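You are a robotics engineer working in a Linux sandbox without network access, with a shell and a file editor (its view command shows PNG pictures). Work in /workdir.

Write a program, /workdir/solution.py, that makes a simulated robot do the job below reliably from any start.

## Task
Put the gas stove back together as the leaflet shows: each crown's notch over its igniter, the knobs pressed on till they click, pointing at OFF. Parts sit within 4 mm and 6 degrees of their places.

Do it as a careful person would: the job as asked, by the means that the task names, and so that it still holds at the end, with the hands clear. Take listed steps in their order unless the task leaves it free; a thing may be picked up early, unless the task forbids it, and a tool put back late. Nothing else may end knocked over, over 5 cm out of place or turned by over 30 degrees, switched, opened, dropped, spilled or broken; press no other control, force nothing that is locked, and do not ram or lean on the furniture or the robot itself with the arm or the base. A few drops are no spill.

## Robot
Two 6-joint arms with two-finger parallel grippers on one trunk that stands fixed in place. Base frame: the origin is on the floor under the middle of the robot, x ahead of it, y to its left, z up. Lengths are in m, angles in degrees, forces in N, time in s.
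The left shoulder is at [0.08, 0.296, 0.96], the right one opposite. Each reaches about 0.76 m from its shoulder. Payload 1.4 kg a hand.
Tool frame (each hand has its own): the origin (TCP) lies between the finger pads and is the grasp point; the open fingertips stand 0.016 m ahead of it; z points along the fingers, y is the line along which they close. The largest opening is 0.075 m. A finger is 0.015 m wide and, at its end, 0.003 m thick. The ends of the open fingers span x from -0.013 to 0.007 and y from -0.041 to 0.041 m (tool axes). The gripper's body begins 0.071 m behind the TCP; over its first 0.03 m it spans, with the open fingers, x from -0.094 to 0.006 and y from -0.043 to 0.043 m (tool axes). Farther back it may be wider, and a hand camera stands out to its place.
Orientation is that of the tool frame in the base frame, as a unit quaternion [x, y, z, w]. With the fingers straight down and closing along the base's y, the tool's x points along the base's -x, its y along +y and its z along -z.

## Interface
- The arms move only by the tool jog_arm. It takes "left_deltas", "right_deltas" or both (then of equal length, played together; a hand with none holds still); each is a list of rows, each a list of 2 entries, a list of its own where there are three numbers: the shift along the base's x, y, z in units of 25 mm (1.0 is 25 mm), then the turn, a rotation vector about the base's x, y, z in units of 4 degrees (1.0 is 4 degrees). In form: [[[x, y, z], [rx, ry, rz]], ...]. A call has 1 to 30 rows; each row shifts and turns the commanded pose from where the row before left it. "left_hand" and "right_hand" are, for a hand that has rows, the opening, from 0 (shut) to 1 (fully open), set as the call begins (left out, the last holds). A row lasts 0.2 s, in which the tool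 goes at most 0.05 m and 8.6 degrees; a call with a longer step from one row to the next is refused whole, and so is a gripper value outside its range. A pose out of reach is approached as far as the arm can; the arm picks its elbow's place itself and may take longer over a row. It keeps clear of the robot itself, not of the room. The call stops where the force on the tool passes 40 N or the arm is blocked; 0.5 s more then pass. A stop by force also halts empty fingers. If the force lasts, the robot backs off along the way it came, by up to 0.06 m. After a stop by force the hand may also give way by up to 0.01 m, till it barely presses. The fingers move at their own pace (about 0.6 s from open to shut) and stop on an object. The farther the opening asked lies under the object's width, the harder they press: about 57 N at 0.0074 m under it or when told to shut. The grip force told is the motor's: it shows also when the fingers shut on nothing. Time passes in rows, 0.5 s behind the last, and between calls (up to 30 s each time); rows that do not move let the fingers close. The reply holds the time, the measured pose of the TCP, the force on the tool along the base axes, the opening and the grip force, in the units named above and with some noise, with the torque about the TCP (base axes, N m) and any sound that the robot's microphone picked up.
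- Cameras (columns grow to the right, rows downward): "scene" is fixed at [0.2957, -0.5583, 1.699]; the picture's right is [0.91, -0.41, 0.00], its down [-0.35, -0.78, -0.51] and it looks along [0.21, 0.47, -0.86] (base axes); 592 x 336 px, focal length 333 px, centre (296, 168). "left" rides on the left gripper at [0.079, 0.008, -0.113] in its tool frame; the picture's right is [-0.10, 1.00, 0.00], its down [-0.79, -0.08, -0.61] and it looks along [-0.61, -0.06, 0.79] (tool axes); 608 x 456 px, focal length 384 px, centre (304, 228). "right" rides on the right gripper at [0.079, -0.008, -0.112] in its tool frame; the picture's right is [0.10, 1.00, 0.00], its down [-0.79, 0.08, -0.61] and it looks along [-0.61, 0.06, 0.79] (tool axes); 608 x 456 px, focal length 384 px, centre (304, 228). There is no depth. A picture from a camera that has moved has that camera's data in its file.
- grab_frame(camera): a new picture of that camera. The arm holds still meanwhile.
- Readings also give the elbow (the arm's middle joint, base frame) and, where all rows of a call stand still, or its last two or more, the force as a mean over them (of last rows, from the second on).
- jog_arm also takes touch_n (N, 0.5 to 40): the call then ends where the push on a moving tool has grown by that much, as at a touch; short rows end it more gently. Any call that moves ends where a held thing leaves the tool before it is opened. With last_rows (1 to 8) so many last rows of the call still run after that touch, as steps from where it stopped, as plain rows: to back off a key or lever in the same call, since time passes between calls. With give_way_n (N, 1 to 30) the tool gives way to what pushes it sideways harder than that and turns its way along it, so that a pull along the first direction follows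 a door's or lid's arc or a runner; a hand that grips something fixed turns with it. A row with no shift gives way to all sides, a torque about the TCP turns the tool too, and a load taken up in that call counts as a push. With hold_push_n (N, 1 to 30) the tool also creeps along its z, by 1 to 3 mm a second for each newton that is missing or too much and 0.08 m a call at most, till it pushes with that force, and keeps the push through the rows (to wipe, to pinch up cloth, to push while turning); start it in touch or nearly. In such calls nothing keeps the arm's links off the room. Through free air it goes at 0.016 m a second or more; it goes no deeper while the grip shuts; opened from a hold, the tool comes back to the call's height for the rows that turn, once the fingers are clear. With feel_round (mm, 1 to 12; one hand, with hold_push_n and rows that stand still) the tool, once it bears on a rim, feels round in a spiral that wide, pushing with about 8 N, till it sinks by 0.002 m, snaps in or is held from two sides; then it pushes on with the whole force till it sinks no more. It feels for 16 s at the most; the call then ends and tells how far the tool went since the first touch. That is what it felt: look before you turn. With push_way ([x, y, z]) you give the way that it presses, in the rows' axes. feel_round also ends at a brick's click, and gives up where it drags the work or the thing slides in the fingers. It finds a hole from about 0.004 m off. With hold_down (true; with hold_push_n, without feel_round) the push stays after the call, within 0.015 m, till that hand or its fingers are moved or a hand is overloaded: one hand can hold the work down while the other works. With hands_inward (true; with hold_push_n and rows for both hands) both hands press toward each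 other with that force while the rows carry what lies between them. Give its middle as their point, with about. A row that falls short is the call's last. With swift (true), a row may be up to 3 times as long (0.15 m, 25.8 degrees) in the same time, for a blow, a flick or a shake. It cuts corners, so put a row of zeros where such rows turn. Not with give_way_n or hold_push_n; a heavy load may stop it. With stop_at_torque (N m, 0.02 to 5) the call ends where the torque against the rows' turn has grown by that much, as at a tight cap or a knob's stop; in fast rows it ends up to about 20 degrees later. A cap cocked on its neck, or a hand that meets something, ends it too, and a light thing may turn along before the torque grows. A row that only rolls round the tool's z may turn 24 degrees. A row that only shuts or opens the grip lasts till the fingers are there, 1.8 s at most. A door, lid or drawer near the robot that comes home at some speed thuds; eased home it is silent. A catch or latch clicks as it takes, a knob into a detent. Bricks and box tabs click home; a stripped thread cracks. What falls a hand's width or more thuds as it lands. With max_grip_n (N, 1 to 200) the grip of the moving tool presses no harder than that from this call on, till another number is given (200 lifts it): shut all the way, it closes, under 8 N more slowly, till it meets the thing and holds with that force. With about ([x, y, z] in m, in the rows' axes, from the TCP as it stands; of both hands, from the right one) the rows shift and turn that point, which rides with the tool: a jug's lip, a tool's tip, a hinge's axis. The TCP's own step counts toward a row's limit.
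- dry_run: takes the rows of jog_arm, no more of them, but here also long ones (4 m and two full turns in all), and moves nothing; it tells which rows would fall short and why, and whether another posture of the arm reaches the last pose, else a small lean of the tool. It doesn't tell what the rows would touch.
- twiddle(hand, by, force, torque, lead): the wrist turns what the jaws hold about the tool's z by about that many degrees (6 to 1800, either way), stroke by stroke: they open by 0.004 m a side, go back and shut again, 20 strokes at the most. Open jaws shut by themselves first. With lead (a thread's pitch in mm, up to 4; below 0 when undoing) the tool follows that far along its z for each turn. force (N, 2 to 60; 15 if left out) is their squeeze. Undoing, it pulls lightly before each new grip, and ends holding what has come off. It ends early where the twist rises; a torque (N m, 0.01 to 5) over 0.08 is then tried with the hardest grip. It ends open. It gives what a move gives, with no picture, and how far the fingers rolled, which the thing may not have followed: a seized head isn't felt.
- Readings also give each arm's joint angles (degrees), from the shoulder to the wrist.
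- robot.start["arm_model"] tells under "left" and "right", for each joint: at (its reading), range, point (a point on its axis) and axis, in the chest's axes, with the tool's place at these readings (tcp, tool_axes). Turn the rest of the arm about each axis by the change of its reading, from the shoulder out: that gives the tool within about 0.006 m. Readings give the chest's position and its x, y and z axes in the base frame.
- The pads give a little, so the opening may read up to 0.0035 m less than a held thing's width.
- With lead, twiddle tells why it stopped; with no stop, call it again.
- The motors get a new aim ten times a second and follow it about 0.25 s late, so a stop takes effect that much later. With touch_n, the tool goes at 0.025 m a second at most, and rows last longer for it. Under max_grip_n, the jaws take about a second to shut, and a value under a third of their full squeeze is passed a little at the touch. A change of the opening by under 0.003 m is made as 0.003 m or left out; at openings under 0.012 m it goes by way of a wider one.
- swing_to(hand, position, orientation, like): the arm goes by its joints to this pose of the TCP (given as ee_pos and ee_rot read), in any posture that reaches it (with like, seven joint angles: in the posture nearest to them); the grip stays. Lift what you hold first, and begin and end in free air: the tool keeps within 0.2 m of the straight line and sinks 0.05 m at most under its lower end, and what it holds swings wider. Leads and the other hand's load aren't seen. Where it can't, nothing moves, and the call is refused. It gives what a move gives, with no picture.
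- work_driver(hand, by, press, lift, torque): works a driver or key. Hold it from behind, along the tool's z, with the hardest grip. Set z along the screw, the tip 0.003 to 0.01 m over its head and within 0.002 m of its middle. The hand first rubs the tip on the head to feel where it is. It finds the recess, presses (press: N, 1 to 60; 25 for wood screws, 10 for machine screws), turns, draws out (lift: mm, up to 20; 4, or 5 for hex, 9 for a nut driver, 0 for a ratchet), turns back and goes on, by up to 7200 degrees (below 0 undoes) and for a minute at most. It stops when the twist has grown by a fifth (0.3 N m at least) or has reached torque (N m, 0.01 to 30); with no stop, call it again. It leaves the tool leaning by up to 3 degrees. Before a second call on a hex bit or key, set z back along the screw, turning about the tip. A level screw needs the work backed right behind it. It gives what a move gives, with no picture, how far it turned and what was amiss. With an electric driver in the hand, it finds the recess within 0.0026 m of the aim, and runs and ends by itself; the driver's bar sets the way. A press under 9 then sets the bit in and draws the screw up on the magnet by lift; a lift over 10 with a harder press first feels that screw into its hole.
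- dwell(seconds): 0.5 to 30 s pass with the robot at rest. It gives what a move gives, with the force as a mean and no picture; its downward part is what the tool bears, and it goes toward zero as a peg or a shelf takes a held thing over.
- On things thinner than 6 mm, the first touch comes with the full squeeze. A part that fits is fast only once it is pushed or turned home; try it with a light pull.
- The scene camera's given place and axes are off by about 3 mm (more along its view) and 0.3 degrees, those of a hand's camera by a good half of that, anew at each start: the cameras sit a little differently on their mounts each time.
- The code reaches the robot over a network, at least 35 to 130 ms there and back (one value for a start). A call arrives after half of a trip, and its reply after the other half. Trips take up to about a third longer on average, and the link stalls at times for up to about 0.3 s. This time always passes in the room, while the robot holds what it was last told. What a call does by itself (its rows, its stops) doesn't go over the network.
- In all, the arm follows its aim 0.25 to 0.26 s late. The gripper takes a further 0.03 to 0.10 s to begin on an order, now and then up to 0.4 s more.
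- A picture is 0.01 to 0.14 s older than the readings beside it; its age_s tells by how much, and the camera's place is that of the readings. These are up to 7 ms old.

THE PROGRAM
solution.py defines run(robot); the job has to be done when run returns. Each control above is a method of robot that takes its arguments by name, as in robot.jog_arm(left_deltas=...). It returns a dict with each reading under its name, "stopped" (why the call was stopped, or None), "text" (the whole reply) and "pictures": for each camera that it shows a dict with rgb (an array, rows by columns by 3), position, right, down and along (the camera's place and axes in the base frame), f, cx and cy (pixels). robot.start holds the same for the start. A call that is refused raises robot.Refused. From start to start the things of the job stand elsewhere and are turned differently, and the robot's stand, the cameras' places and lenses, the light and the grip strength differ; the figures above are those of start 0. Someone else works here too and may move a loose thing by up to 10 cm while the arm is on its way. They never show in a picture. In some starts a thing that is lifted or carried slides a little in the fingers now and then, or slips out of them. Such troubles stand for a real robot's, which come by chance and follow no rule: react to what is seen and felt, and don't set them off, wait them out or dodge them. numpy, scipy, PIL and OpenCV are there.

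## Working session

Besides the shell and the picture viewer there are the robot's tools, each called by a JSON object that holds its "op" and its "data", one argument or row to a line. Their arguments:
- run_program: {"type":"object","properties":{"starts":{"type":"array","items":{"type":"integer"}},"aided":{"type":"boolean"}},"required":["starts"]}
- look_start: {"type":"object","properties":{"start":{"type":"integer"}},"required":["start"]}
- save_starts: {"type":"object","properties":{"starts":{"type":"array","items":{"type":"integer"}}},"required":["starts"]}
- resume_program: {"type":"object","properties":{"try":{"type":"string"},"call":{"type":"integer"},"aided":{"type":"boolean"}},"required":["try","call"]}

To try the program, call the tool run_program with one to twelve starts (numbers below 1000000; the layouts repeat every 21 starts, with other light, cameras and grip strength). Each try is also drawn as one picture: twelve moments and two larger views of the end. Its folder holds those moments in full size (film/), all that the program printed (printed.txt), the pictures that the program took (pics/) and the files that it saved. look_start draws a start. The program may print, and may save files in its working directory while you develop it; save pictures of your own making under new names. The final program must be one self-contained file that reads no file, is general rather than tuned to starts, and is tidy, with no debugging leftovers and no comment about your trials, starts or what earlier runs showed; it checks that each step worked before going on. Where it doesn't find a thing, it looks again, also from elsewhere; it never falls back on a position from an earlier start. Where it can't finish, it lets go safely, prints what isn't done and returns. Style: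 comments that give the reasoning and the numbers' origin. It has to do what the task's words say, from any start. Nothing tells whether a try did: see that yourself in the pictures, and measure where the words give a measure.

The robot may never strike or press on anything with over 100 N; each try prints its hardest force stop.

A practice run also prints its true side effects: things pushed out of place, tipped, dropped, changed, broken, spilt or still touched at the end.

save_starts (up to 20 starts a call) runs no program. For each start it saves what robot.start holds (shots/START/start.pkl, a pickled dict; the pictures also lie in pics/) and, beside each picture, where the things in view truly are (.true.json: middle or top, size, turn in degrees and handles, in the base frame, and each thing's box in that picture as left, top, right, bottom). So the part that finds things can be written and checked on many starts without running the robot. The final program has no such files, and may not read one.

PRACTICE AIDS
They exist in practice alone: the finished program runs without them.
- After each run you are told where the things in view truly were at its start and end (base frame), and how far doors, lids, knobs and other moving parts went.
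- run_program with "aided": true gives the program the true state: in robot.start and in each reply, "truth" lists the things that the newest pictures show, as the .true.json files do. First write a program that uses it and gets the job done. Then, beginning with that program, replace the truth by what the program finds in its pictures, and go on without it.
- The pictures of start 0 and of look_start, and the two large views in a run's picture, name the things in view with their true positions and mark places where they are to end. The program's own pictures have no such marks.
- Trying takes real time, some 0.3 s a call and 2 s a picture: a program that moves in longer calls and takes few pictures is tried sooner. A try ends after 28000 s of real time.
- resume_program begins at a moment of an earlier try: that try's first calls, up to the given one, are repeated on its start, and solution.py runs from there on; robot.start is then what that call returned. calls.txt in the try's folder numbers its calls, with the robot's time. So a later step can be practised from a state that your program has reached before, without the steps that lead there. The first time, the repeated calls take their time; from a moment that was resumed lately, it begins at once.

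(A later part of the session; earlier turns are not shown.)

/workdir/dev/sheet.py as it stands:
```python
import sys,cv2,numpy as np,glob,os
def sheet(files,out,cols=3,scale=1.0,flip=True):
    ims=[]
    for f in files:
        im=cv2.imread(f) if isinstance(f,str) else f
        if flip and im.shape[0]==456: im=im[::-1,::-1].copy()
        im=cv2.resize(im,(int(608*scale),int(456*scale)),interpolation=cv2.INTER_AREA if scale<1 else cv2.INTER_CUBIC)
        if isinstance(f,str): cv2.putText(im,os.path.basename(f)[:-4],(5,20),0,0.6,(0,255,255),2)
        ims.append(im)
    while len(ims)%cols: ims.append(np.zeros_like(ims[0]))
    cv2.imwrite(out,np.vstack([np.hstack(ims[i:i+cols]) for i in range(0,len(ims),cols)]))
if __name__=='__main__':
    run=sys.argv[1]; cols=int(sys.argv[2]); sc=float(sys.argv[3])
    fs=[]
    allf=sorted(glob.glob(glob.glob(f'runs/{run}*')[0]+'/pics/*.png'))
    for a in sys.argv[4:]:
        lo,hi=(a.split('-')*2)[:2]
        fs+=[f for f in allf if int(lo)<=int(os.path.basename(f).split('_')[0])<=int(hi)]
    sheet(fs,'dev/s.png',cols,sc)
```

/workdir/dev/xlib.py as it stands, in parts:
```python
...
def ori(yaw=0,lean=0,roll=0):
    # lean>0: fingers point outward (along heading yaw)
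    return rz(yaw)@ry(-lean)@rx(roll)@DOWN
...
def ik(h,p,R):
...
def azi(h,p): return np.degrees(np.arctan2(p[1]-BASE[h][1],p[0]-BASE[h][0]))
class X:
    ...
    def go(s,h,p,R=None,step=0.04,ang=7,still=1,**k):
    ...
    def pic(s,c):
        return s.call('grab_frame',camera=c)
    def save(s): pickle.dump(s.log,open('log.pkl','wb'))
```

View /workdir/dev/s.png

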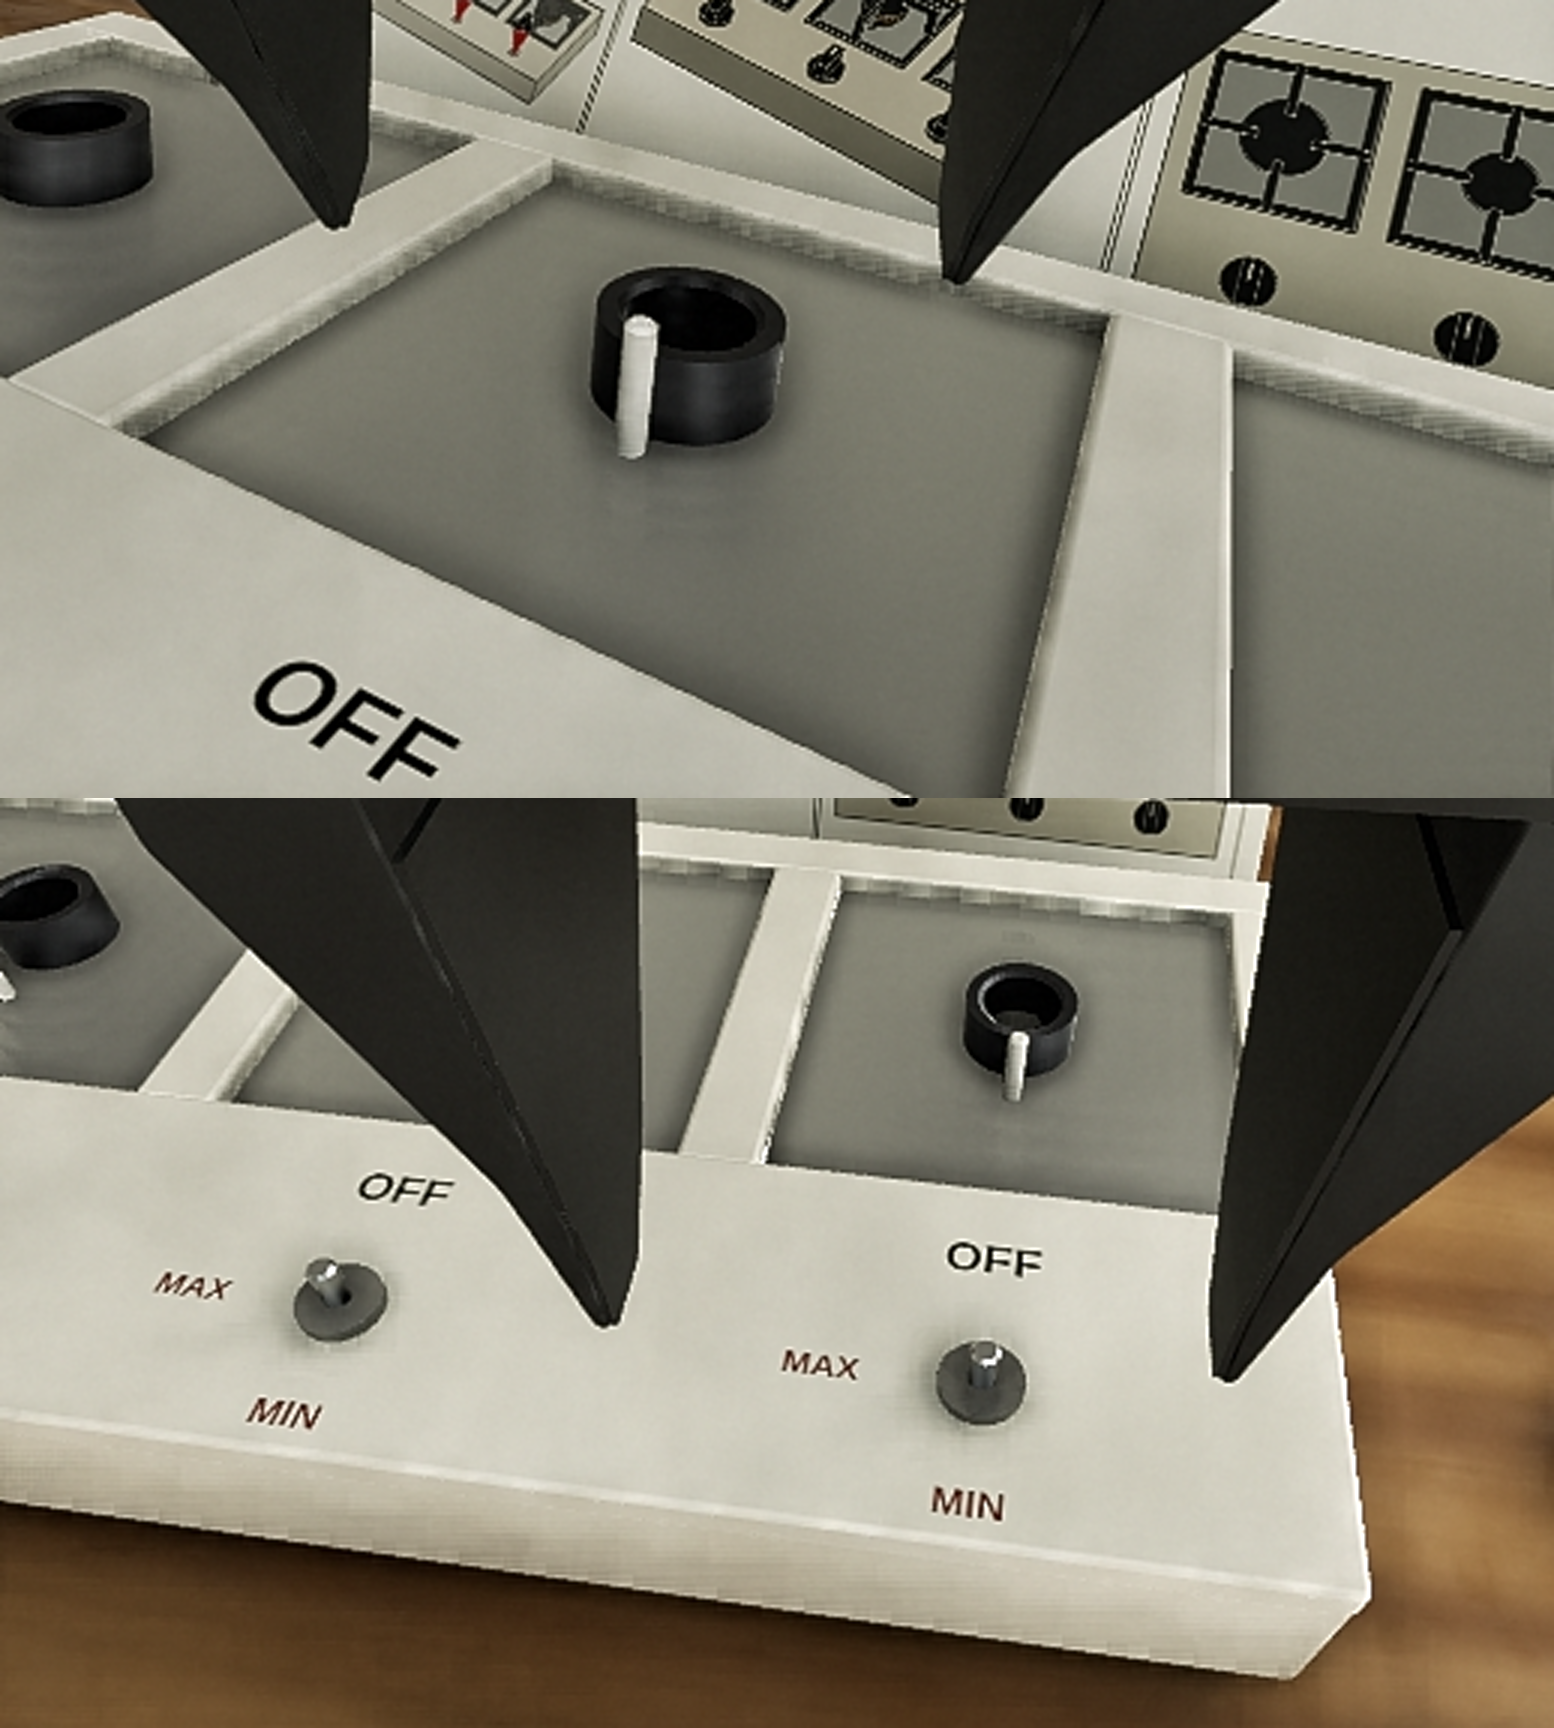

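```bash
cd /workdir; cat > dev/ba0.py <<'E'
import numpy as np,json
from scipy.optimize import least_squares
from scipy.spatial.transform import Rotation as Ro
P='runs/005_start0/pics/'
names=['pitch','a','yb','dz','zc','zi','ri0','ri1','ri2','ys','hs','zs','D','H','ztop','aw']
g0=[0.13,0.058,0.04,0.006,0.012,0.02,0.027,0.02,0.023,-0.065,0.003,0.018,0.22,0.04,0.79,0.058]
def pt(g,n):
    k=n[0]; i=int(n[1]) if n[1].isdigit() else 0; x=(i-1)*g['pitch']
    if k=='w': return [x+(g['aw'] if 'R' in n else -g['aw']),g['yb']+(g['a'] if 'B' in n else -g['a']),-g['dz'] if n.endswith('b') else 0]
    if k=='c': return [x,g['yb'],g['zc']]
    if k=='i': return [x,g['yb']-g['ri%d'%i],-g['dz'] if n.endswith('b') else g['zi']]
    if k=='k': return [x,g['ys'],g['hs']]
    if k=='s': return [x,g['ys'],g['zs']]
    if k=='o': return [0.21 if 'R' in n else -0.21,g['D']/2*(1 if 'B' in n else -1),-g['H'] if n.endswith('b') else 0]
obs={'020_right':{'w1BL':(274.3,243.3),'w1BLb':(273.7,250.7),'w1BR':(460,294.3),'w2BL':(500.7,305.3),'w0BR':(250,237),'w0BL':(127.7,202.7),'w1FL':(124.3,330.7),'w0FR':(91.7,315.7),'c1':(320,292.7),'i1':(303.7,297.3),'i1b':(300.3,340.7),'i0':(72,229),'i0b':(74,263),'c0':(113,230)},
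'007_right':{'w2FL':(250.7,211.3),'w1FR':(226.7,208.3),'w2BL':(280,115.7),'w1BR':(257.3,113.3),'w2BR':(410.7,128),'w1FL':(71,190.3),'w0FR':(46.7,187.3),'c2':(340.3,156.7),'i2':(339.3,170),'i2b':(338,189),'k2':(327,284.3),'s2':(329,275),'k1':(113.3,257),'s1':(107.7,246.7),'oFR':(456.7,356.3),'oFRb':(431.7,383.7)},
'005_right':{'w0BL':(62,278),'w0BR':(166,287),'w0FR':(104,384),'w1BL':(185,290),'w1BR':(293,304),'w1FR':(270,408),'w1FL':(125,387),'w2BL':(309,306),'w2BR':(424,322),'w2FR':(447,433),'w2FL':(292,411),'oBL':(55,268),'oBR':(437,318)},
'011_right':{'s2':(310.5,367.5),'k2':(308,389),'c2':(330,201),'i2':(327,212),'i2b':(327,244),'w2FL':(198,270),'w2FR':(472,303),'w1FR':(153,264),'w2BL':(251,160),'w1BR':(223,158)}}
cams={k:json.load(open(P+k+'.json')) for k in obs}
def res(v):
    g=dict(zip(names,v)); out=[]
    Rs=Ro.from_euler('z',-89,degrees=True).as_matrix(); ts=np.array([0.606-0.0125,-0.025,g['ztop']])
    for j,(k,o) in enumerate(obs.items()):
        c=cams[k]; e=v[len(names)+6*j:len(names)+6*j+6]
        R=Ro.from_rotvec(e[3:]).as_matrix()@np.array([-np.array(c['right']),-np.array(c['down']),c['along']]).T; t=np.array(c['position'])+e[:3]
        for n,uv in o.items():
            X=R.T@(Rs@pt(g,n)+ts-t); out+=list(384*X[:2]/X[2]+[304,228]-uv)
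        out+=list(e[:3]/0.01)+list(e[3:]/0.06)
    return np.array(out)
r=least_squares(res,np.r_[g0,np.zeros(6*len(obs))],loss='soft_l1')
print(dict(zip(names,(r.x*1000).round(1).tolist()))); print(np.sqrt(np.mean(r.fun**2)))
for e in r.x[len(names):].reshape(-1,6): print((e[:3]*1000).round(1),np.degrees(e[3:]).round(2))
E
python3 dev/ba0.py
```

```text
{'pitch': 135.6, 'a': 58.9, 'yb': 38.3, 'dz': 5.0, 'zc': 8.6, 'zi': 15.3, 'ri0': 25.7, 'ri1': 19.3, 'ri2': 22.2, 'ys': -73.7, 'hs': 2.9, 'zs': 14.0, 'D': 214.5, 'H': 47.6, 'ztop': 798.2, 'aw': 58.4}
1.7765970473236958
[ 4.  -6.5 -5.5] [-2.61  0.78  2.13]
[ 3.  -4.2  0.2] [-1.03  1.55  2.77]
[12.8 -8.8  5.7] [-1.68  3.85  2.56]
[ 2.4 -6.3 -0.4] [-1.35  1.83  2.41]
```

```bash
cd /workdir; cat > dev/body.py <<'E'
def okq(h,p,R):
    q,d=ik(h,p,R)
    return q is not None and d<0.511 and abs(q[3])<85 and abs(q[5])<112 and q[2]<170
def run(robot):
    x=X(robot)
    st=[t for t in robot.start['truth'] if t['name']=='gas stove'][0]; c=np.array(st['centre']); 
    rng=np.random.default_rng(int(c[0]*1000))
    def pathok(h,p,R):
        p0,R0=x.cmd[h]; w=Ro.from_matrix(R@R0.T).as_rotvec()
        return all(okq(h,p0+(p-p0)*t,Ro.from_rotvec(w*t).as_matrix()@R0) for t in np.linspace(0.1,1,10))
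    try:
        x.go('right',[0.30,-0.42,0.97]); x.go('left',[0.30,0.42,0.97])
        for h,sg in(('right',-1),('left',1)):
            x.go(h,[0.5,sg*0.3,1.0],ori(0,25))
            x.go(h,[0.62,sg*0.3,1.12],ori(0,65))
            for o in(0,0.4,0.7,1):
                x.go(h,[0.62,sg*0.3,1.12],still=5,**{h+'_hand':o}); x.pic(h)
            x.go(h,[0.5,sg*0.2,0.98],ori(0,25))
            n=0
            while n<26:
                p=np.array([rng.uniform(0.40,c[0]+0.03),c[1]+sg*rng.uniform(-0.04,0.3),rng.uniform(0.85,0.97)])
                R=ori(azi(h,p)+rng.uniform(-70,70),rng.uniform(0,45),rng.uniform(-8,8))
                cam=p+R@[0.079,0,-0.113]; al=p-cam; al/=np.linalg.norm(al)
                hit=cam+al*(0.797-cam[2])/al[2]
                if cam[2]<0.87 or abs(hit[0]-c[0]-0.03)>0.10 or abs(hit[1]-c[1])>0.15 or not pathok(h,p,R): continue
                x.go(h,p,R,still=2); x.pic(h); n+=1
                if n%13==0:
                    for d in([-4,0,0],[0,4,0],[0,-4,0],[0,0,4],[0,0,-4],[2,0,0]):
                        x.go(h,x.cmd[h][0]+np.array(d)/1000,still=2); x.pic(h)
            x.go(h,[0.42,sg*0.25,0.95],ori(0,10))
            x.go(h,[0.30,sg*0.42,0.97],ori(0,0))
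        x.pic('scene')
    finally: x.save()
E
cat dev/xlib.py dev/body.py > solution.py
```

```text
(no output)
```

{"op": "run_program", "data": {
  "starts": [0,1,8],
  "aided": true
}}

```text
start 0: the program ran to its end; ended at 197 s after 181 calls; force stops 0; side effects: none; picture: runs/007_start0/film.png
truly, at the start (base frame, m): gas stove middle [0.606, -0.025, 0.776], turned -89.0 degrees; large burner crown middle [0.409, -0.073, 0.751], turned 120.0 degrees; large burner cap middle [0.351, -0.289, 0.746], turned -155.0 degrees; square pan support middle [0.567, 0.274, 0.762], turned -107.0 degrees; small burner crown middle [0.497, -0.438, 0.751], turned -48.0 degrees; small burner cap middle [0.558, -0.338, 0.746], turned -106.0 degrees; square pan support middle [0.399, 0.328, 0.762], turned 168.0 degrees; medium burner crown middle [0.443, -0.288, 0.751], turned 15.0 degrees; medium burner cap middle [0.612, -0.417, 0.746], turned 108.0 degrees; square pan support middle [0.776, -0.377, 0.762], turned 156.0 degrees; control knob middle [0.388, 0.04, 0.751], turned -122.0 degrees; control knob middle [0.366, -0.175, 0.751], turned 142.0 degrees; control knob middle [0.526, 0.456, 0.751], turned -103.0 degrees
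truly, at the end (base frame, m): gas stove middle [0.606, -0.025, 0.776], turned -89.0 degrees; large burner crown middle [0.409, -0.073, 0.751], turned 120.0 degrees; large burner cap middle [0.351, -0.289, 0.746], turned -155.0 degrees; square pan support middle [0.567, 0.274, 0.762], turned -107.0 degrees; small burner crown middle [0.497, -0.438, 0.751], turned -48.0 degrees; small burner cap middle [0.558, -0.338, 0.746], turned -106.0 degrees; square pan support middle [0.399, 0.328, 0.762], turned 168.0 degrees; medium burner crown middle [0.443, -0.288, 0.751], turned 15.0 degrees; medium burner cap middle [0.612, -0.417, 0.746], turned 108.0 degrees; square pan support middle [0.776, -0.377, 0.762], turned 156.0 degrees; control knob middle [0.388, 0.04, 0.751], turned -122.0 degrees; control knob middle [0.366, -0.175, 0.751], turned 142.0 degrees; control knob middle [0.526, 0.456, 0.751], turned -103.0 degrees
0.2, 0.1] stop None t 157.4 []
143 left go [ 0.4577 -0.0012  0.9571] err mm [-0.1  2.3  0. ] deg [-0.49 -0.35 -0.03] F [-2.9, 3.2, -1.4] stop None t 159.1 []
145 left go [0.4187 0.0708 0.8652] err mm [ 2.4 -0.4 -4.5] deg [ 0.13  0.63 -0.07] F [1.1, -1.1, -0.9] stop None t 161.0 []
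147 left go [0.4125 0.0398 0.9501] err mm [1.8 2.3 2. ] deg [-0.57 -0.24 -0.06] F [-3.9, 2.9, -1.5] stop None t 163.5 []
149 left go [0.518  0.1015 0.9021] err mm [-2.3  1.6  1.8] deg [-0.16 -0.02  0.31] F [-2.9, 0.3, -0.5] stop None t 166.6 []
151 left go [0.5183 0.175  0.8723] err mm [-1.8  0.7  3.1] deg [-0.18 -0.43  0.05] F [-9.0, 2.5, -2.1] stop None t 168.5 []
153 left go [0.4687 0.1638 0.8715] err mm [-0.9  2.  -1.8] deg [0.2  0.52 0.06] F [2.4, -1.3, -1.0] stop None t 171.0 []
155 left go [0.501  0.2097 0.8542] err mm [ 0.8 -0.3  3.1] deg [-0.31 -0.24 -0.28] F [-1.2, 0.4, 0.1] stop None t 173.1 []
157 left go [0.5188 0.0416 0.851 ] err mm [-2.1  1.3  1.4] deg [-0.47 -0.15 -0.41] F [-2.2, 1.4, -0.1] stop None t 175.8 []
159 left go [0.4939 0.1032 0.8892] err mm [-2.6  1.8 -5.1] deg [0.04 0.21 0.09] F [1.4, -0.2, -0.7] stop None t 178.7 []
161 left go [0.4466 0.1076 0.9441] err mm [-1.3  0.6 -0.7] deg [ 0.04  0.26 -0.25] F [-2.1, 1.2, -1.3] stop None t 180.6 []
163 left go [0.4413 0.0543 0.888 ] err mm [-1.3 -0.2 -1.3] deg [-0.1   0.53 -0.36] F [2.9, -2.1, -0.9] stop None t 182.1 []
165 left go [ 0.4721 -0.0339  0.8592] err mm [0.7 2.9 1.2] deg [-0.31  0.16  0.21] F [-3.0, 2.4, -0.4] stop None t 184.2 []
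167 left go [ 0.4681 -0.0339  0.8592] err mm [-0.9  3.4 -4.2] deg [ 0.03  0.47 -0.02] F [-1.7, 0.9, 0.2] stop None t 185.5 []
169 left go [ 0.4681 -0.0299  0.8592] err mm [-2.1  2.1 -4.1] deg [0.1  0.44 0.1 ] F [2.2, -2.0, 0.2] stop None t 186.8 []
171 left go [ 0.4681 -0.0339  0.8592] err mm [-0.8  2.6 -0.2] deg [-0.36  0.02  0.08] F [-1.0, 1.1, 0.1] stop None t 188.1 []
173 left go [ 0.4681 -0.0339  0.8632] err mm [-0.9  2.9 -2.3] deg [-0.23  0.2  -0.05] F [-1.3, 0.3, -1.4] stop None t 189.3 []
175 left go [ 0.4681 -0.0339  0.8592] err mm [-0.   1.1  1.7] deg [-0.49 -0.07 -0.07] F [-1.4, 0.3, 0.3] stop None t 190.7 []
177 left go [ 0.4701 -0.0339  0.8592] err mm [-1.3  1.8  1.4] deg [-0.36  0.02  0.08] F [-1.9, 1.4, 0.1] stop None t 191.9 []
179 left go [0.42 0.25 0.95] err mm [-3.2  0.4 -4.6] deg [-0.32  0.71 -0.26] F [0.2, 1.1, -0.7] stop None t 194.6 []
180 left go [0.3  0.42 0.97] err mm [-0.3  0.4  0.3] deg [-0.23  0.11  0.11] F [2.1, -0.1, 0.9] stop None t 196.6 []

start 1: the program ran to its end; ended at 193 s after 181 calls; force stops 0; side effects: none; picture: runs/007_start1/film.png
truly, at the start (base frame, m): gas stove middle [0.595, -0.074, 0.776], turned -98.0 degrees; large burner crown middle [0.374, 0.008, 0.751], turned 139.0 degrees; large burner cap middle [0.392, -0.161, 0.746], turned -66.0 degrees; square pan support middle [0.614, 0.256, 0.762], turned 9.0 degrees; small burner crown middle [0.474, -0.513, 0.751], turned 88.0 degrees; small burner cap middle [0.493, -0.585, 0.746], turned -156.0 degrees; square pan support middle [0.458, 0.272, 0.762], turned -15.0 degrees; medium burner crown middle [0.501, -0.365, 0.751], turned -7.0 degrees; medium burner cap middle [0.374, -0.375, 0.746], turned 63.0 degrees; square pan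 support middle [0.721, -0.502, 0.762], turned -5.0 degrees; control knob middle [0.376, 0.107, 0.751], turned 69.0 degrees; control knob middle [0.389, -0.299, 0.751], turned -24.0 degrees; control knob middle [0.462, 0.421, 0.751], turned -111.0 degrees
truly, at the end (base frame, m): gas stove middle [0.595, -0.074, 0.776], turned -98.0 degrees; large burner crown middle [0.374, 0.008, 0.751], turned 139.0 degrees; large burner cap middle [0.392, -0.161, 0.746], turned -66.0 degrees; square pan support middle [0.614, 0.256, 0.762], turned 9.0 degrees; small burner crown middle [0.474, -0.513, 0.751], turned 88.0 degrees; small burner cap middle [0.493, -0.585, 0.746], turned -156.0 degrees; square pan support middle [0.458, 0.272, 0.762], turned -15.0 degrees; medium burner crown middle [0.501, -0.365, 0.751], turned -7.0 degrees; medium burner cap middle [0.374, -0.375, 0.746], turned 63.0 degrees; square pan support middle [0.721, -0.502, 0.762], turned -5.0 degrees; control knob middle [0.376, 0.107, 0.751], turned 69.0 degrees; control knob middle [0.389, -0.299, 0.751], turned -24.0 degrees
t 153.1 []
143 left go [ 0.4436 -0.0393  0.8824] err mm [-2.4  0.1  1.5] deg [-0.1   0.33 -0.2 ] F [-1.6, 2.2, -0.5] stop None t 156.4 []
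145 left go [0.5086 0.0849 0.8684] err mm [-2.1  0.3  2.9] deg [ 0.06 -0.39  0.34] F [-2.9, 1.2, 0.1] stop None t 159.1 []
147 left go [ 0.4385 -0.043   0.9254] err mm [-2.4 -0.9  2.4] deg [-0.1  -0.03 -0.23] F [-4.5, 3.6, -2.4] stop None t 160.9 []
149 left go [0.4919 0.0505 0.8597] err mm [-3.1 -0.2 -3.1] deg [ 0.36  0.54 -0.32] F [3.1, -0.4, -0.3] stop None t 163.1 []
151 left go [0.4006 0.1863 0.9133] err mm [-0.7 -0.2 -0.4] deg [ 0.21 -0.12  0.03] F [0.9, -0.5, 0.7] stop None t 165.5 []
153 left go [ 0.498  -0.0169  0.8736] err mm [-1.7  0.8  2.4] deg [-0.22 -0.07 -0.15] F [-2.1, 1.5, 0.0] stop None t 168.9 []
155 left go [0.4591 0.0775 0.8524] err mm [-1.9 -0.9 -1. ] deg [0.29 0.17 0.  ] F [-0.7, -0.4, -0.3] stop None t 172.1 []
157 left go [0.4245 0.152  0.9237] err mm [-1.2 -1.  -0.5] deg [-0.09  0.25 -0.05] F [0.6, -1.0, -0.1] stop None t 173.7 []
159 left go [ 0.4848 -0.005   0.8717] err mm [-2.5  2.4  2.2] deg [-0.12 -0.08 -0.1 ] F [6.4, -2.3, 0.4] stop None t 175.8 []
161 left go [0.4455 0.0233 0.8813] err mm [-1.3  1.9 -1.7] deg [ 0.03  0.07 -0.27] F [2.1, -1.3, 0.1] stop None t 177.7 []
163 left go [0.4476 0.0068 0.8994] err mm [-2.5 -0.8  1.9] deg [ 0.09 -0.23  0.03] F [-2.6, 1.1, -0.3] stop None t 180.0 []
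165 left go [ 0.4401 -0.0205  0.9422] err mm [-1.3 -0.5  4.4] deg [-0.13 -0.08 -0.19] F [-1.7, 1.7, -1.3] stop None t 181.6 []
167 left go [ 0.4361 -0.0205  0.9422] err mm [-1.9  0.2 -2.3] deg [ 0.39  0.58 -0.07] F [-0.3, 0.3, -0.4] stop None t 182.8 []
169 left go [ 0.4361 -0.0165  0.9422] err mm [-2.  -1.6 -0.4] deg [ 0.15  0.31 -0.06] F [2.6, -2.0, -0.2] stop None t 184.0 []
171 left go [ 0.4361 -0.0205  0.9422] err mm [-1.9  0.3  2.9] deg [-0.13 -0.08 -0.19] F [-1.1, 0.9, -0.6] stop None t 185.2 []
173 left go [ 0.4361 -0.0205  0.9462] err mm [-1.6  0.3  2.3] deg [-0.2  -0.17 -0.07] F [-1.9, 1.9, -0.6] stop None t 186.4 []
175 left go [ 0.4361 -0.0205  0.9422] err mm [-1.1  0.3  3.4] deg [-0.2  -0.17 -0.07] F [-0.1, 0.5, 0.1] stop None t 187.6 []
177 left go [ 0.4381 -0.0205  0.9422] err mm [-2.2  0.1  3.1] deg [-0.15 -0.07 -0.08] F [-2.3, 1.5, 0.1] stop None t 188.8 []
179 left go [0.42 0.25 0.95] err mm [ 0.4 -0.7 -0.2] deg [-0.46  0.02 -0.04] F [1.6, -0.2, 1.0] stop None t 191.2 []
180 left go [0.3  0.42 0.97] err mm [-0.3  1.3  0.6] deg [-0.23 -0.11  0.34] F [3.1, 0.4, 0.0] stop None t 193.2 []

start 8: the program ran to its end; ended at 178 s after 181 calls; force stops 0; side effects: none; picture: runs/007_start8/film.png
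truly, at the start (base frame, m): gas stove middle [0.656, -0.064, 0.776], turned -90.0 degrees; large burner crown middle [0.42, 0.053, 0.751], turned -119.0 degrees; large burner cap middle [0.459, -0.125, 0.746], turned -20.0 degrees; square pan support middle [0.676, 0.29, 0.762], turned 54.0 degrees; small burner crown middle [0.511, -0.525, 0.751], turned -108.0 degrees; small burner cap middle [0.454, -0.445, 0.746], turned 63.0 degrees; square pan support middle [0.497, 0.249, 0.762], turned 67.0 degrees; medium burner crown middle [0.506, -0.321, 0.751], turned -108.0 degrees; medium burner cap middle [0.451, -0.216, 0.746], turned -90.0 degrees; square pan support middle [0.65, -0.516, 0.762], turned -157.0 degrees; control knob middle [0.424, 0.138, 0.751], turned 94.0 degrees; control knob middle [0.431, -0.359, 0.751], turned 87.0 degrees; control knob middle [0.526, 0.367, 0.751], turned 3.0 degrees
truly, at the end (base frame, m): gas stove middle [0.656, -0.064, 0.776], turned -90.0 degrees; large burner crown middle [0.42, 0.053, 0.751], turned -119.0 degrees; large burner cap middle [0.459, -0.125, 0.746], turned -20.0 degrees; square pan support middle [0.676, 0.29, 0.762], turned 54.0 degrees; small burner crown middle [0.511, -0.525, 0.751], turned -108.0 degrees; small burner cap middle [0.454, -0.445, 0.746], turned 63.0 degrees; square pan support middle [0.497, 0.249, 0.762], turned 67.0 degrees; medium burner crown middle [0.506, -0.321, 0.751], turned -108.0 degrees; medium burner cap middle [0.451, -0.216, 0.746], turned -90.0 degrees; square pan support middle [0.65, -0.516, 0.762], turned -157.0 degrees; control knob middle [0.424, 0.138, 0.751], turned 94.0 degrees; control knob middle [0.431, -0.359, 0.751], turned 87.0 degrees; control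 knob middle [0.526, 0.367, 0.751], turned 3.0 degrees
7] F [-1.9, 0.9, -0.9] stop None t 140.8 []
143 left go [0.4452 0.0208 0.8601] err mm [ 0.6 -0.5  1.3] deg [-0.18  0.06 -0.31] F [-1.4, 1.0, 0.4] stop None t 142.7 []
145 left go [0.4205 0.0572 0.9686] err mm [ 0.4 -1.8 -4. ] deg [ 0.58  0.16 -0.44] F [-0.3, 0.0, -1.1] stop None t 144.3 []
147 left go [ 0.4256 -0.0019  0.9339] err mm [ 0.7 -0.3 -0.2] deg [ 0.04 -0.02 -0.21] F [-2.0, 1.7, -0.1] stop None t 146.3 []
149 left go [0.504  0.1646 0.9535] err mm [ 1.2 -1.1  0.2] deg [-0.1  -0.14  0.17] F [-0.5, 1.0, -0.2] stop None t 150.1 []
151 left go [0.5388 0.0211 0.867 ] err mm [0.9 0.3 1.4] deg [-0.24  0.04 -0.3 ] F [-1.6, 0.9, 0.0] stop None t 153.1 []
153 left go [0.4342 0.013  0.8998] err mm [ 1.3  1.5 -1. ] deg [0.28 0.11 0.49] F [1.2, -1.7, 0.3] stop None t 155.3 []
155 left go [0.4142 0.0246 0.9314] err mm [ 2.4 -0.2  2.1] deg [-0.02 -0.22 -0.12] F [0.6, 0.4, -0.1] stop None t 156.5 []
157 left go [0.5243 0.1173 0.8744] err mm [-0.4  3.3  1.8] deg [-0.14  0.19 -0.16] F [-1.1, 0.2, 0.4] stop None t 158.3 []
159 left go [0.496  0.1089 0.918 ] err mm [ 1.3  0.6 -3. ] deg [0.18 0.3  0.15] F [1.3, -0.1, -0.4] stop None t 159.9 []
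161 left go [0.5258 0.1738 0.9088] err mm [0.7 2.3 2.3] deg [-0.03 -0.15 -0.14] F [-1.9, -0.7, -0.6] stop None t 161.4 []
163 left go [0.4064 0.0899 0.9362] err mm [ 2.4 -2.  -0.7] deg [-0.09  0.23 -0.32] F [1.3, -0.2, 0.5] stop None t 163.3 []
165 left go [ 0.4651 -0.101   0.8656] err mm [ 0.5 -0.4  2.9] deg [-0.1  -0.05 -0.14] F [0.5, 0.1, 0.6] stop None t 165.5 []
167 left go [ 0.4611 -0.101   0.8656] err mm [ 0.4  1.3 -4.6] deg [ 0.58  0.57 -0.06] F [0.8, -0.8, 0.5] stop None t 166.7 []
169 left go [ 0.4611 -0.097   0.8656] err mm [ 0.3  0.3 -3.5] deg [0.3  0.32 0.1 ] F [1.7, -2.6, 0.5] stop None t 167.9 []
171 left go [ 0.4611 -0.101   0.8656] err mm [ 1.4 -0.4  2.5] deg [-0.13 -0.05 -0.03] F [-1.4, 2.1, 0.3] stop None t 169.2 []
173 left go [ 0.4611 -0.101   0.8696] err mm [ 2.1 -0.4  1.3] deg [-0.17 -0.05  0.08] F [-1.7, 2.7, -0.6] stop None t 170.3 []
175 left go [ 0.4611 -0.101   0.8656] err mm [ 2.  -0.3  1.9] deg [-0.03  0.06  0.01] F [0.1, -0.5, 0.7] stop None t 171.6 []
177 left go [ 0.4631 -0.101   0.8656] err mm [ 1.6 -1.1  2.5] deg [-0.17 -0.05  0.08] F [-2.2, 1.7, -0.4] stop None t 172.9 []
179 left go [0.42 0.25 0.95] err mm [ 1.1 -1.7 -3.2] deg [0.55 0.13 0.28] F [-1.0, -0.2, -0.1] stop None t 175.8 []
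180 left go [0.3  0.42 0.97] err mm [ 2.6 -0.9 -2.2] deg [0. 0. 0.] F [-2.8, -0.9, -2.1] stop None t 177.7 []
```

```bash
cd /workdir; ls dev runs; python3 - <<'E'
import sys,pickle; sys.path.insert(0,'dev')
from sheet import *
L=pickle.load(open('runs/007_start0/log.pkl','rb'))
ims=[]
for h in('right','left'):
    k=0
    for i,(n,a,r) in enumerate(L):
        if n=='grab_frame' and a['camera']==h and k<4:
            k+=1
            if k!=3: ims.append(r['pictures'][h]['rgb'][:,:,::-1])
            print(i,h,L[i-1][2][h+'_finger_gap'],L[i-1][2][h+'_grasp_force'],{a:b for a,b in r['pictures'][h].items() if a!='rgb'} if k==1 else '')
sheet([(255*(i/255.)**0.6).astype('uint8') for i in ims],'dev/s.png',3,1.0)
print(L[10][2].keys())
E
```

```text
dev:
ba0.py
body.py
kin.py
lay.png
lay.py
ov.py
ov.txt
ov0.png
ov18.png
ov9.png
s.png
sheet.py
t1.py
xlib.py

runs:
002_start1
004_start0
005_start0
006_start0
006_start1
006_start8
007_start0
007_start1
007_start8
6 right 0.0 43.8 {'position': array([ 0.4845, -0.3086,  1.0958]), 'right': array([-0.0403,  0.9949, -0.0919]), 'down': array([-0.2206,  0.0808,  0.972 ]), 'along': array([0.9746, 0.0594, 0.2162]), 'f': 384.0, 'cx': 304.0, 'cy': 228.0, 'age_s': 0.031}
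8 right 0.03 0.1 
10 right 0.052 0.1 
12 right 0.075 0.0 
95 left 0.0 43.5 {'position': array([0.4847, 0.3073, 1.0941]), 'right': array([0.0374, 0.9957, 0.0854]), 'down': array([-0.2179, -0.0753,  0.9731]), 'along': array([ 0.9753, -0.0549,  0.2142]), 'f': 384.0, 'cx': 304.0, 'cy': 228.0, 'age_s': 0.051}
97 left 0.03 0.1 
99 left 0.052 0.1 
101 left 0.075 0.0 
dict_keys(['stopped', 'text', 'taken', 'truth', 'pictures'])
```

View /workdir/dev/s.png

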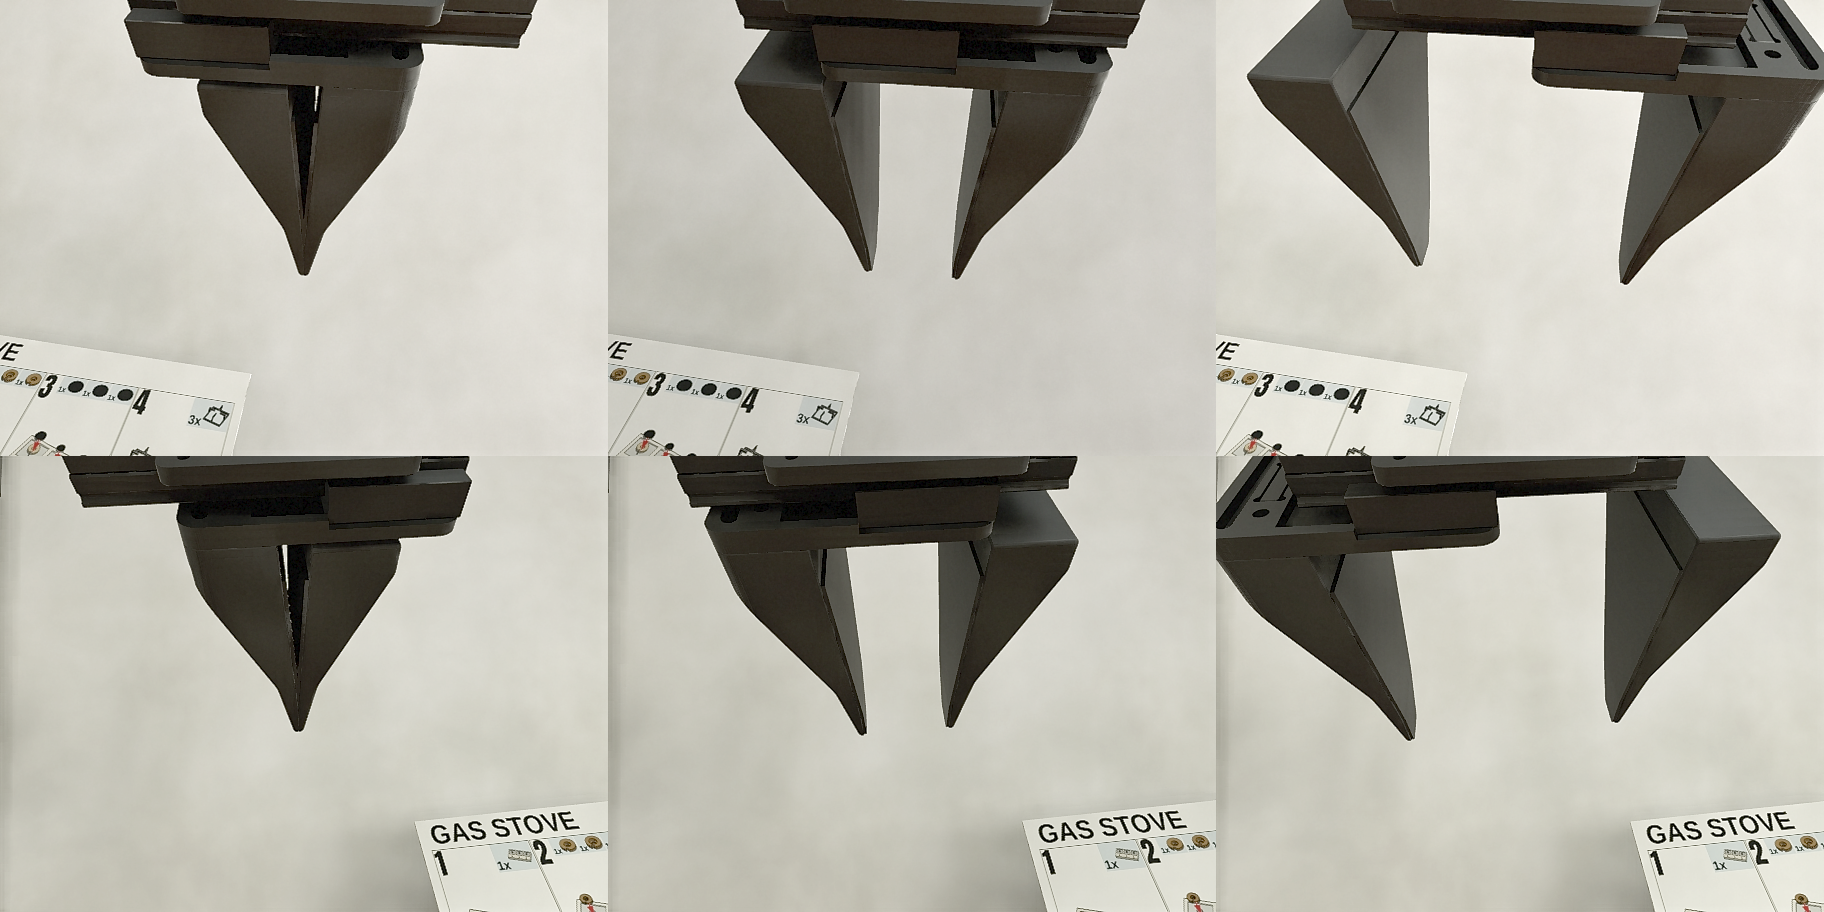

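```bash
cd /workdir; cat > dev/fing.py <<'E'
import numpy as np,pickle,cv2
from scipy.spatial.transform import Rotation as Ro
from scipy.optimize import least_squares
def mount(d,h):
    p=d['pictures'][h]; R=Ro.from_quat(d[h+'_ee_rot']).as_matrix()
    C=np.array([-p['right'],-p['down'],p['along']]).T
    return R.T@C,R.T@(p['position']-np.array(d[h+'_ee_pos']))
for h in('left','right'):
    M=[mount(pickle.load(open(f'shots/{s}/start.pkl','rb')),h) for s in range(21)]
    Rm=Ro.from_matrix([m[0] for m in M]).mean(); t=np.array([m[1] for m in M])
    print(h,t.mean(0).round(5),t.std(0).round(5),Rm.as_matrix().round(4),np.std([(Ro.from_matrix(m[0])*Rm.inv()).as_rotvec(degrees=True) for m in M],0))
R=Rm.as_matrix();t=t.mean(0)
def pr(P): X=R.T@(P-t); return 384*X[:2]/X[2]+303.5*np.array([1,0])+[0,227.5]
pts={'Atip':(1,[(203,266),(261,270),(303,274)]),'Akink':(1,[(165,215),(238,223),(284,229)]),'Ac1':(1,[(40,95),(136,108),(201,116)]),'Ac2':(1,[(32,75),(128,83),(197,87)]),
'Btip':(-1,[(409,284),(348,278),(305,274)]),'Bkink':(-1,[(447,243),(374,234),(322,229)]),'Bc':(-1,[(566,152),(478,143),(405,128)]),'rack':(-1,[(317,80),(215,77),(145,72)])}
for n,(sg,o) in pts.items():
    f=lambda P:np.concatenate([pr(P+[0,sg*g/2,0])-u for g,u in zip((0.075,0.03,0),o)])
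    r=least_squares(f,[0,0,0]); print(n,(r.x*1000).round(1),r.fun.round(1))
for P in([0,0,0],[0,0.0375,0.016],[0,-0.0375,0.016],[-0.013,0.0375,0.0],[-0.094,0.0375,-0.071],[-0.08,0.0375,-0.071]): print(P,pr(np.array(P)))
# fingertip zooms over starts
ims=[]
for s in range(0,12):
    im=pickle.load(open(f'shots/{s}/start.pkl','rb'))['pictures']['right']['rgb'][::-1,::-1,::-1]
    ims.append(cv2.resize(im[200:300,150:460].copy(),None,fx=2,fy=2,interpolation=cv2.INTER_CUBIC))
L=pickle.load(open('runs/007_start0/log.pkl','rb'))
big=(255*(L[12][2]['pictures']['right']['rgb'][::-1,::-1,::-1]/255.)**0.6).astype('uint8')
big=cv2.resize(big[195:295,150:460].copy(),None,fx=6,fy=6,interpolation=cv2.INTER_CUBIC)
cv2.imwrite('dev/s.png',np.vstack([np.hstack(ims[i:i+3]) for i in range(0,6,3)]+[big]))
E
python3 dev/fing.py
```

```text
left [ 0.07895  0.00774 -0.11256] [0.00061 0.00048 0.00018] [[ 9.730e-02  7.871e-01 -6.091e-01]
 [-9.953e-01  7.720e-02 -5.930e-02]
 [ 4.000e-04  6.120e-01  7.909e-01]] [0.06439225 0.0578246  0.05796365]
right [ 0.07899 -0.0077  -0.11238] [0.00048 0.0004  0.00017] [[-9.750e-02  7.871e-01 -6.091e-01]
 [-9.952e-01 -7.710e-02  5.980e-02]
 [ 1.000e-04  6.120e-01  7.908e-01]] [0.08380375 0.06669167 0.05305069]
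Atip [ 6.4 -0.1  9.9] [-0.4 -0.5  1.1  0.5 -0.7 -0. ]
Akink [  7.9   5.  -19.8] [ 0.4  2.4 -1.4 -0.1  1.  -2.3]
Ac1 [  9.1  21.8 -61. ] [-0.3  6.2 -0.2 -1.   0.5 -5.1]
Ac2 [  6.5  22.7 -65.4] [-0.6  1.8  1.3 -0.7 -0.7 -1. ]
Btip [ 7.  -1.4  9.1] [ 0.5 -0.6 -1.2  0.1  0.7  0.6]
Bkink [  7.8  -6.7 -19. ] [ 0.8 -2.5 -1.7  0.7  0.9  1.8]
Bc [  2.5 -25.7 -52.3] [ 2.9 -5.6 -6.3 -2.6  3.4  8.4]
rack [  4.7  34.1 -66.9] [ 0.5  1.3 -1.5 -1.3  1.  -0. ]
[0, 0, 0] [303.66274914 244.31832466]
[0, 0.0375, 0.016] [209.57723545 260.07203523]
[0, -0.0375, 0.016] [400.58289696 276.0727793 ]
[-0.013, 0.0375, 0.0] [209.8587504  209.02299356]
[-0.094, 0.0375, -0.071] [226.8567216  -84.26448771]
[-0.08, 0.0375, -0.071] [217.95065277 -72.37409653]
```

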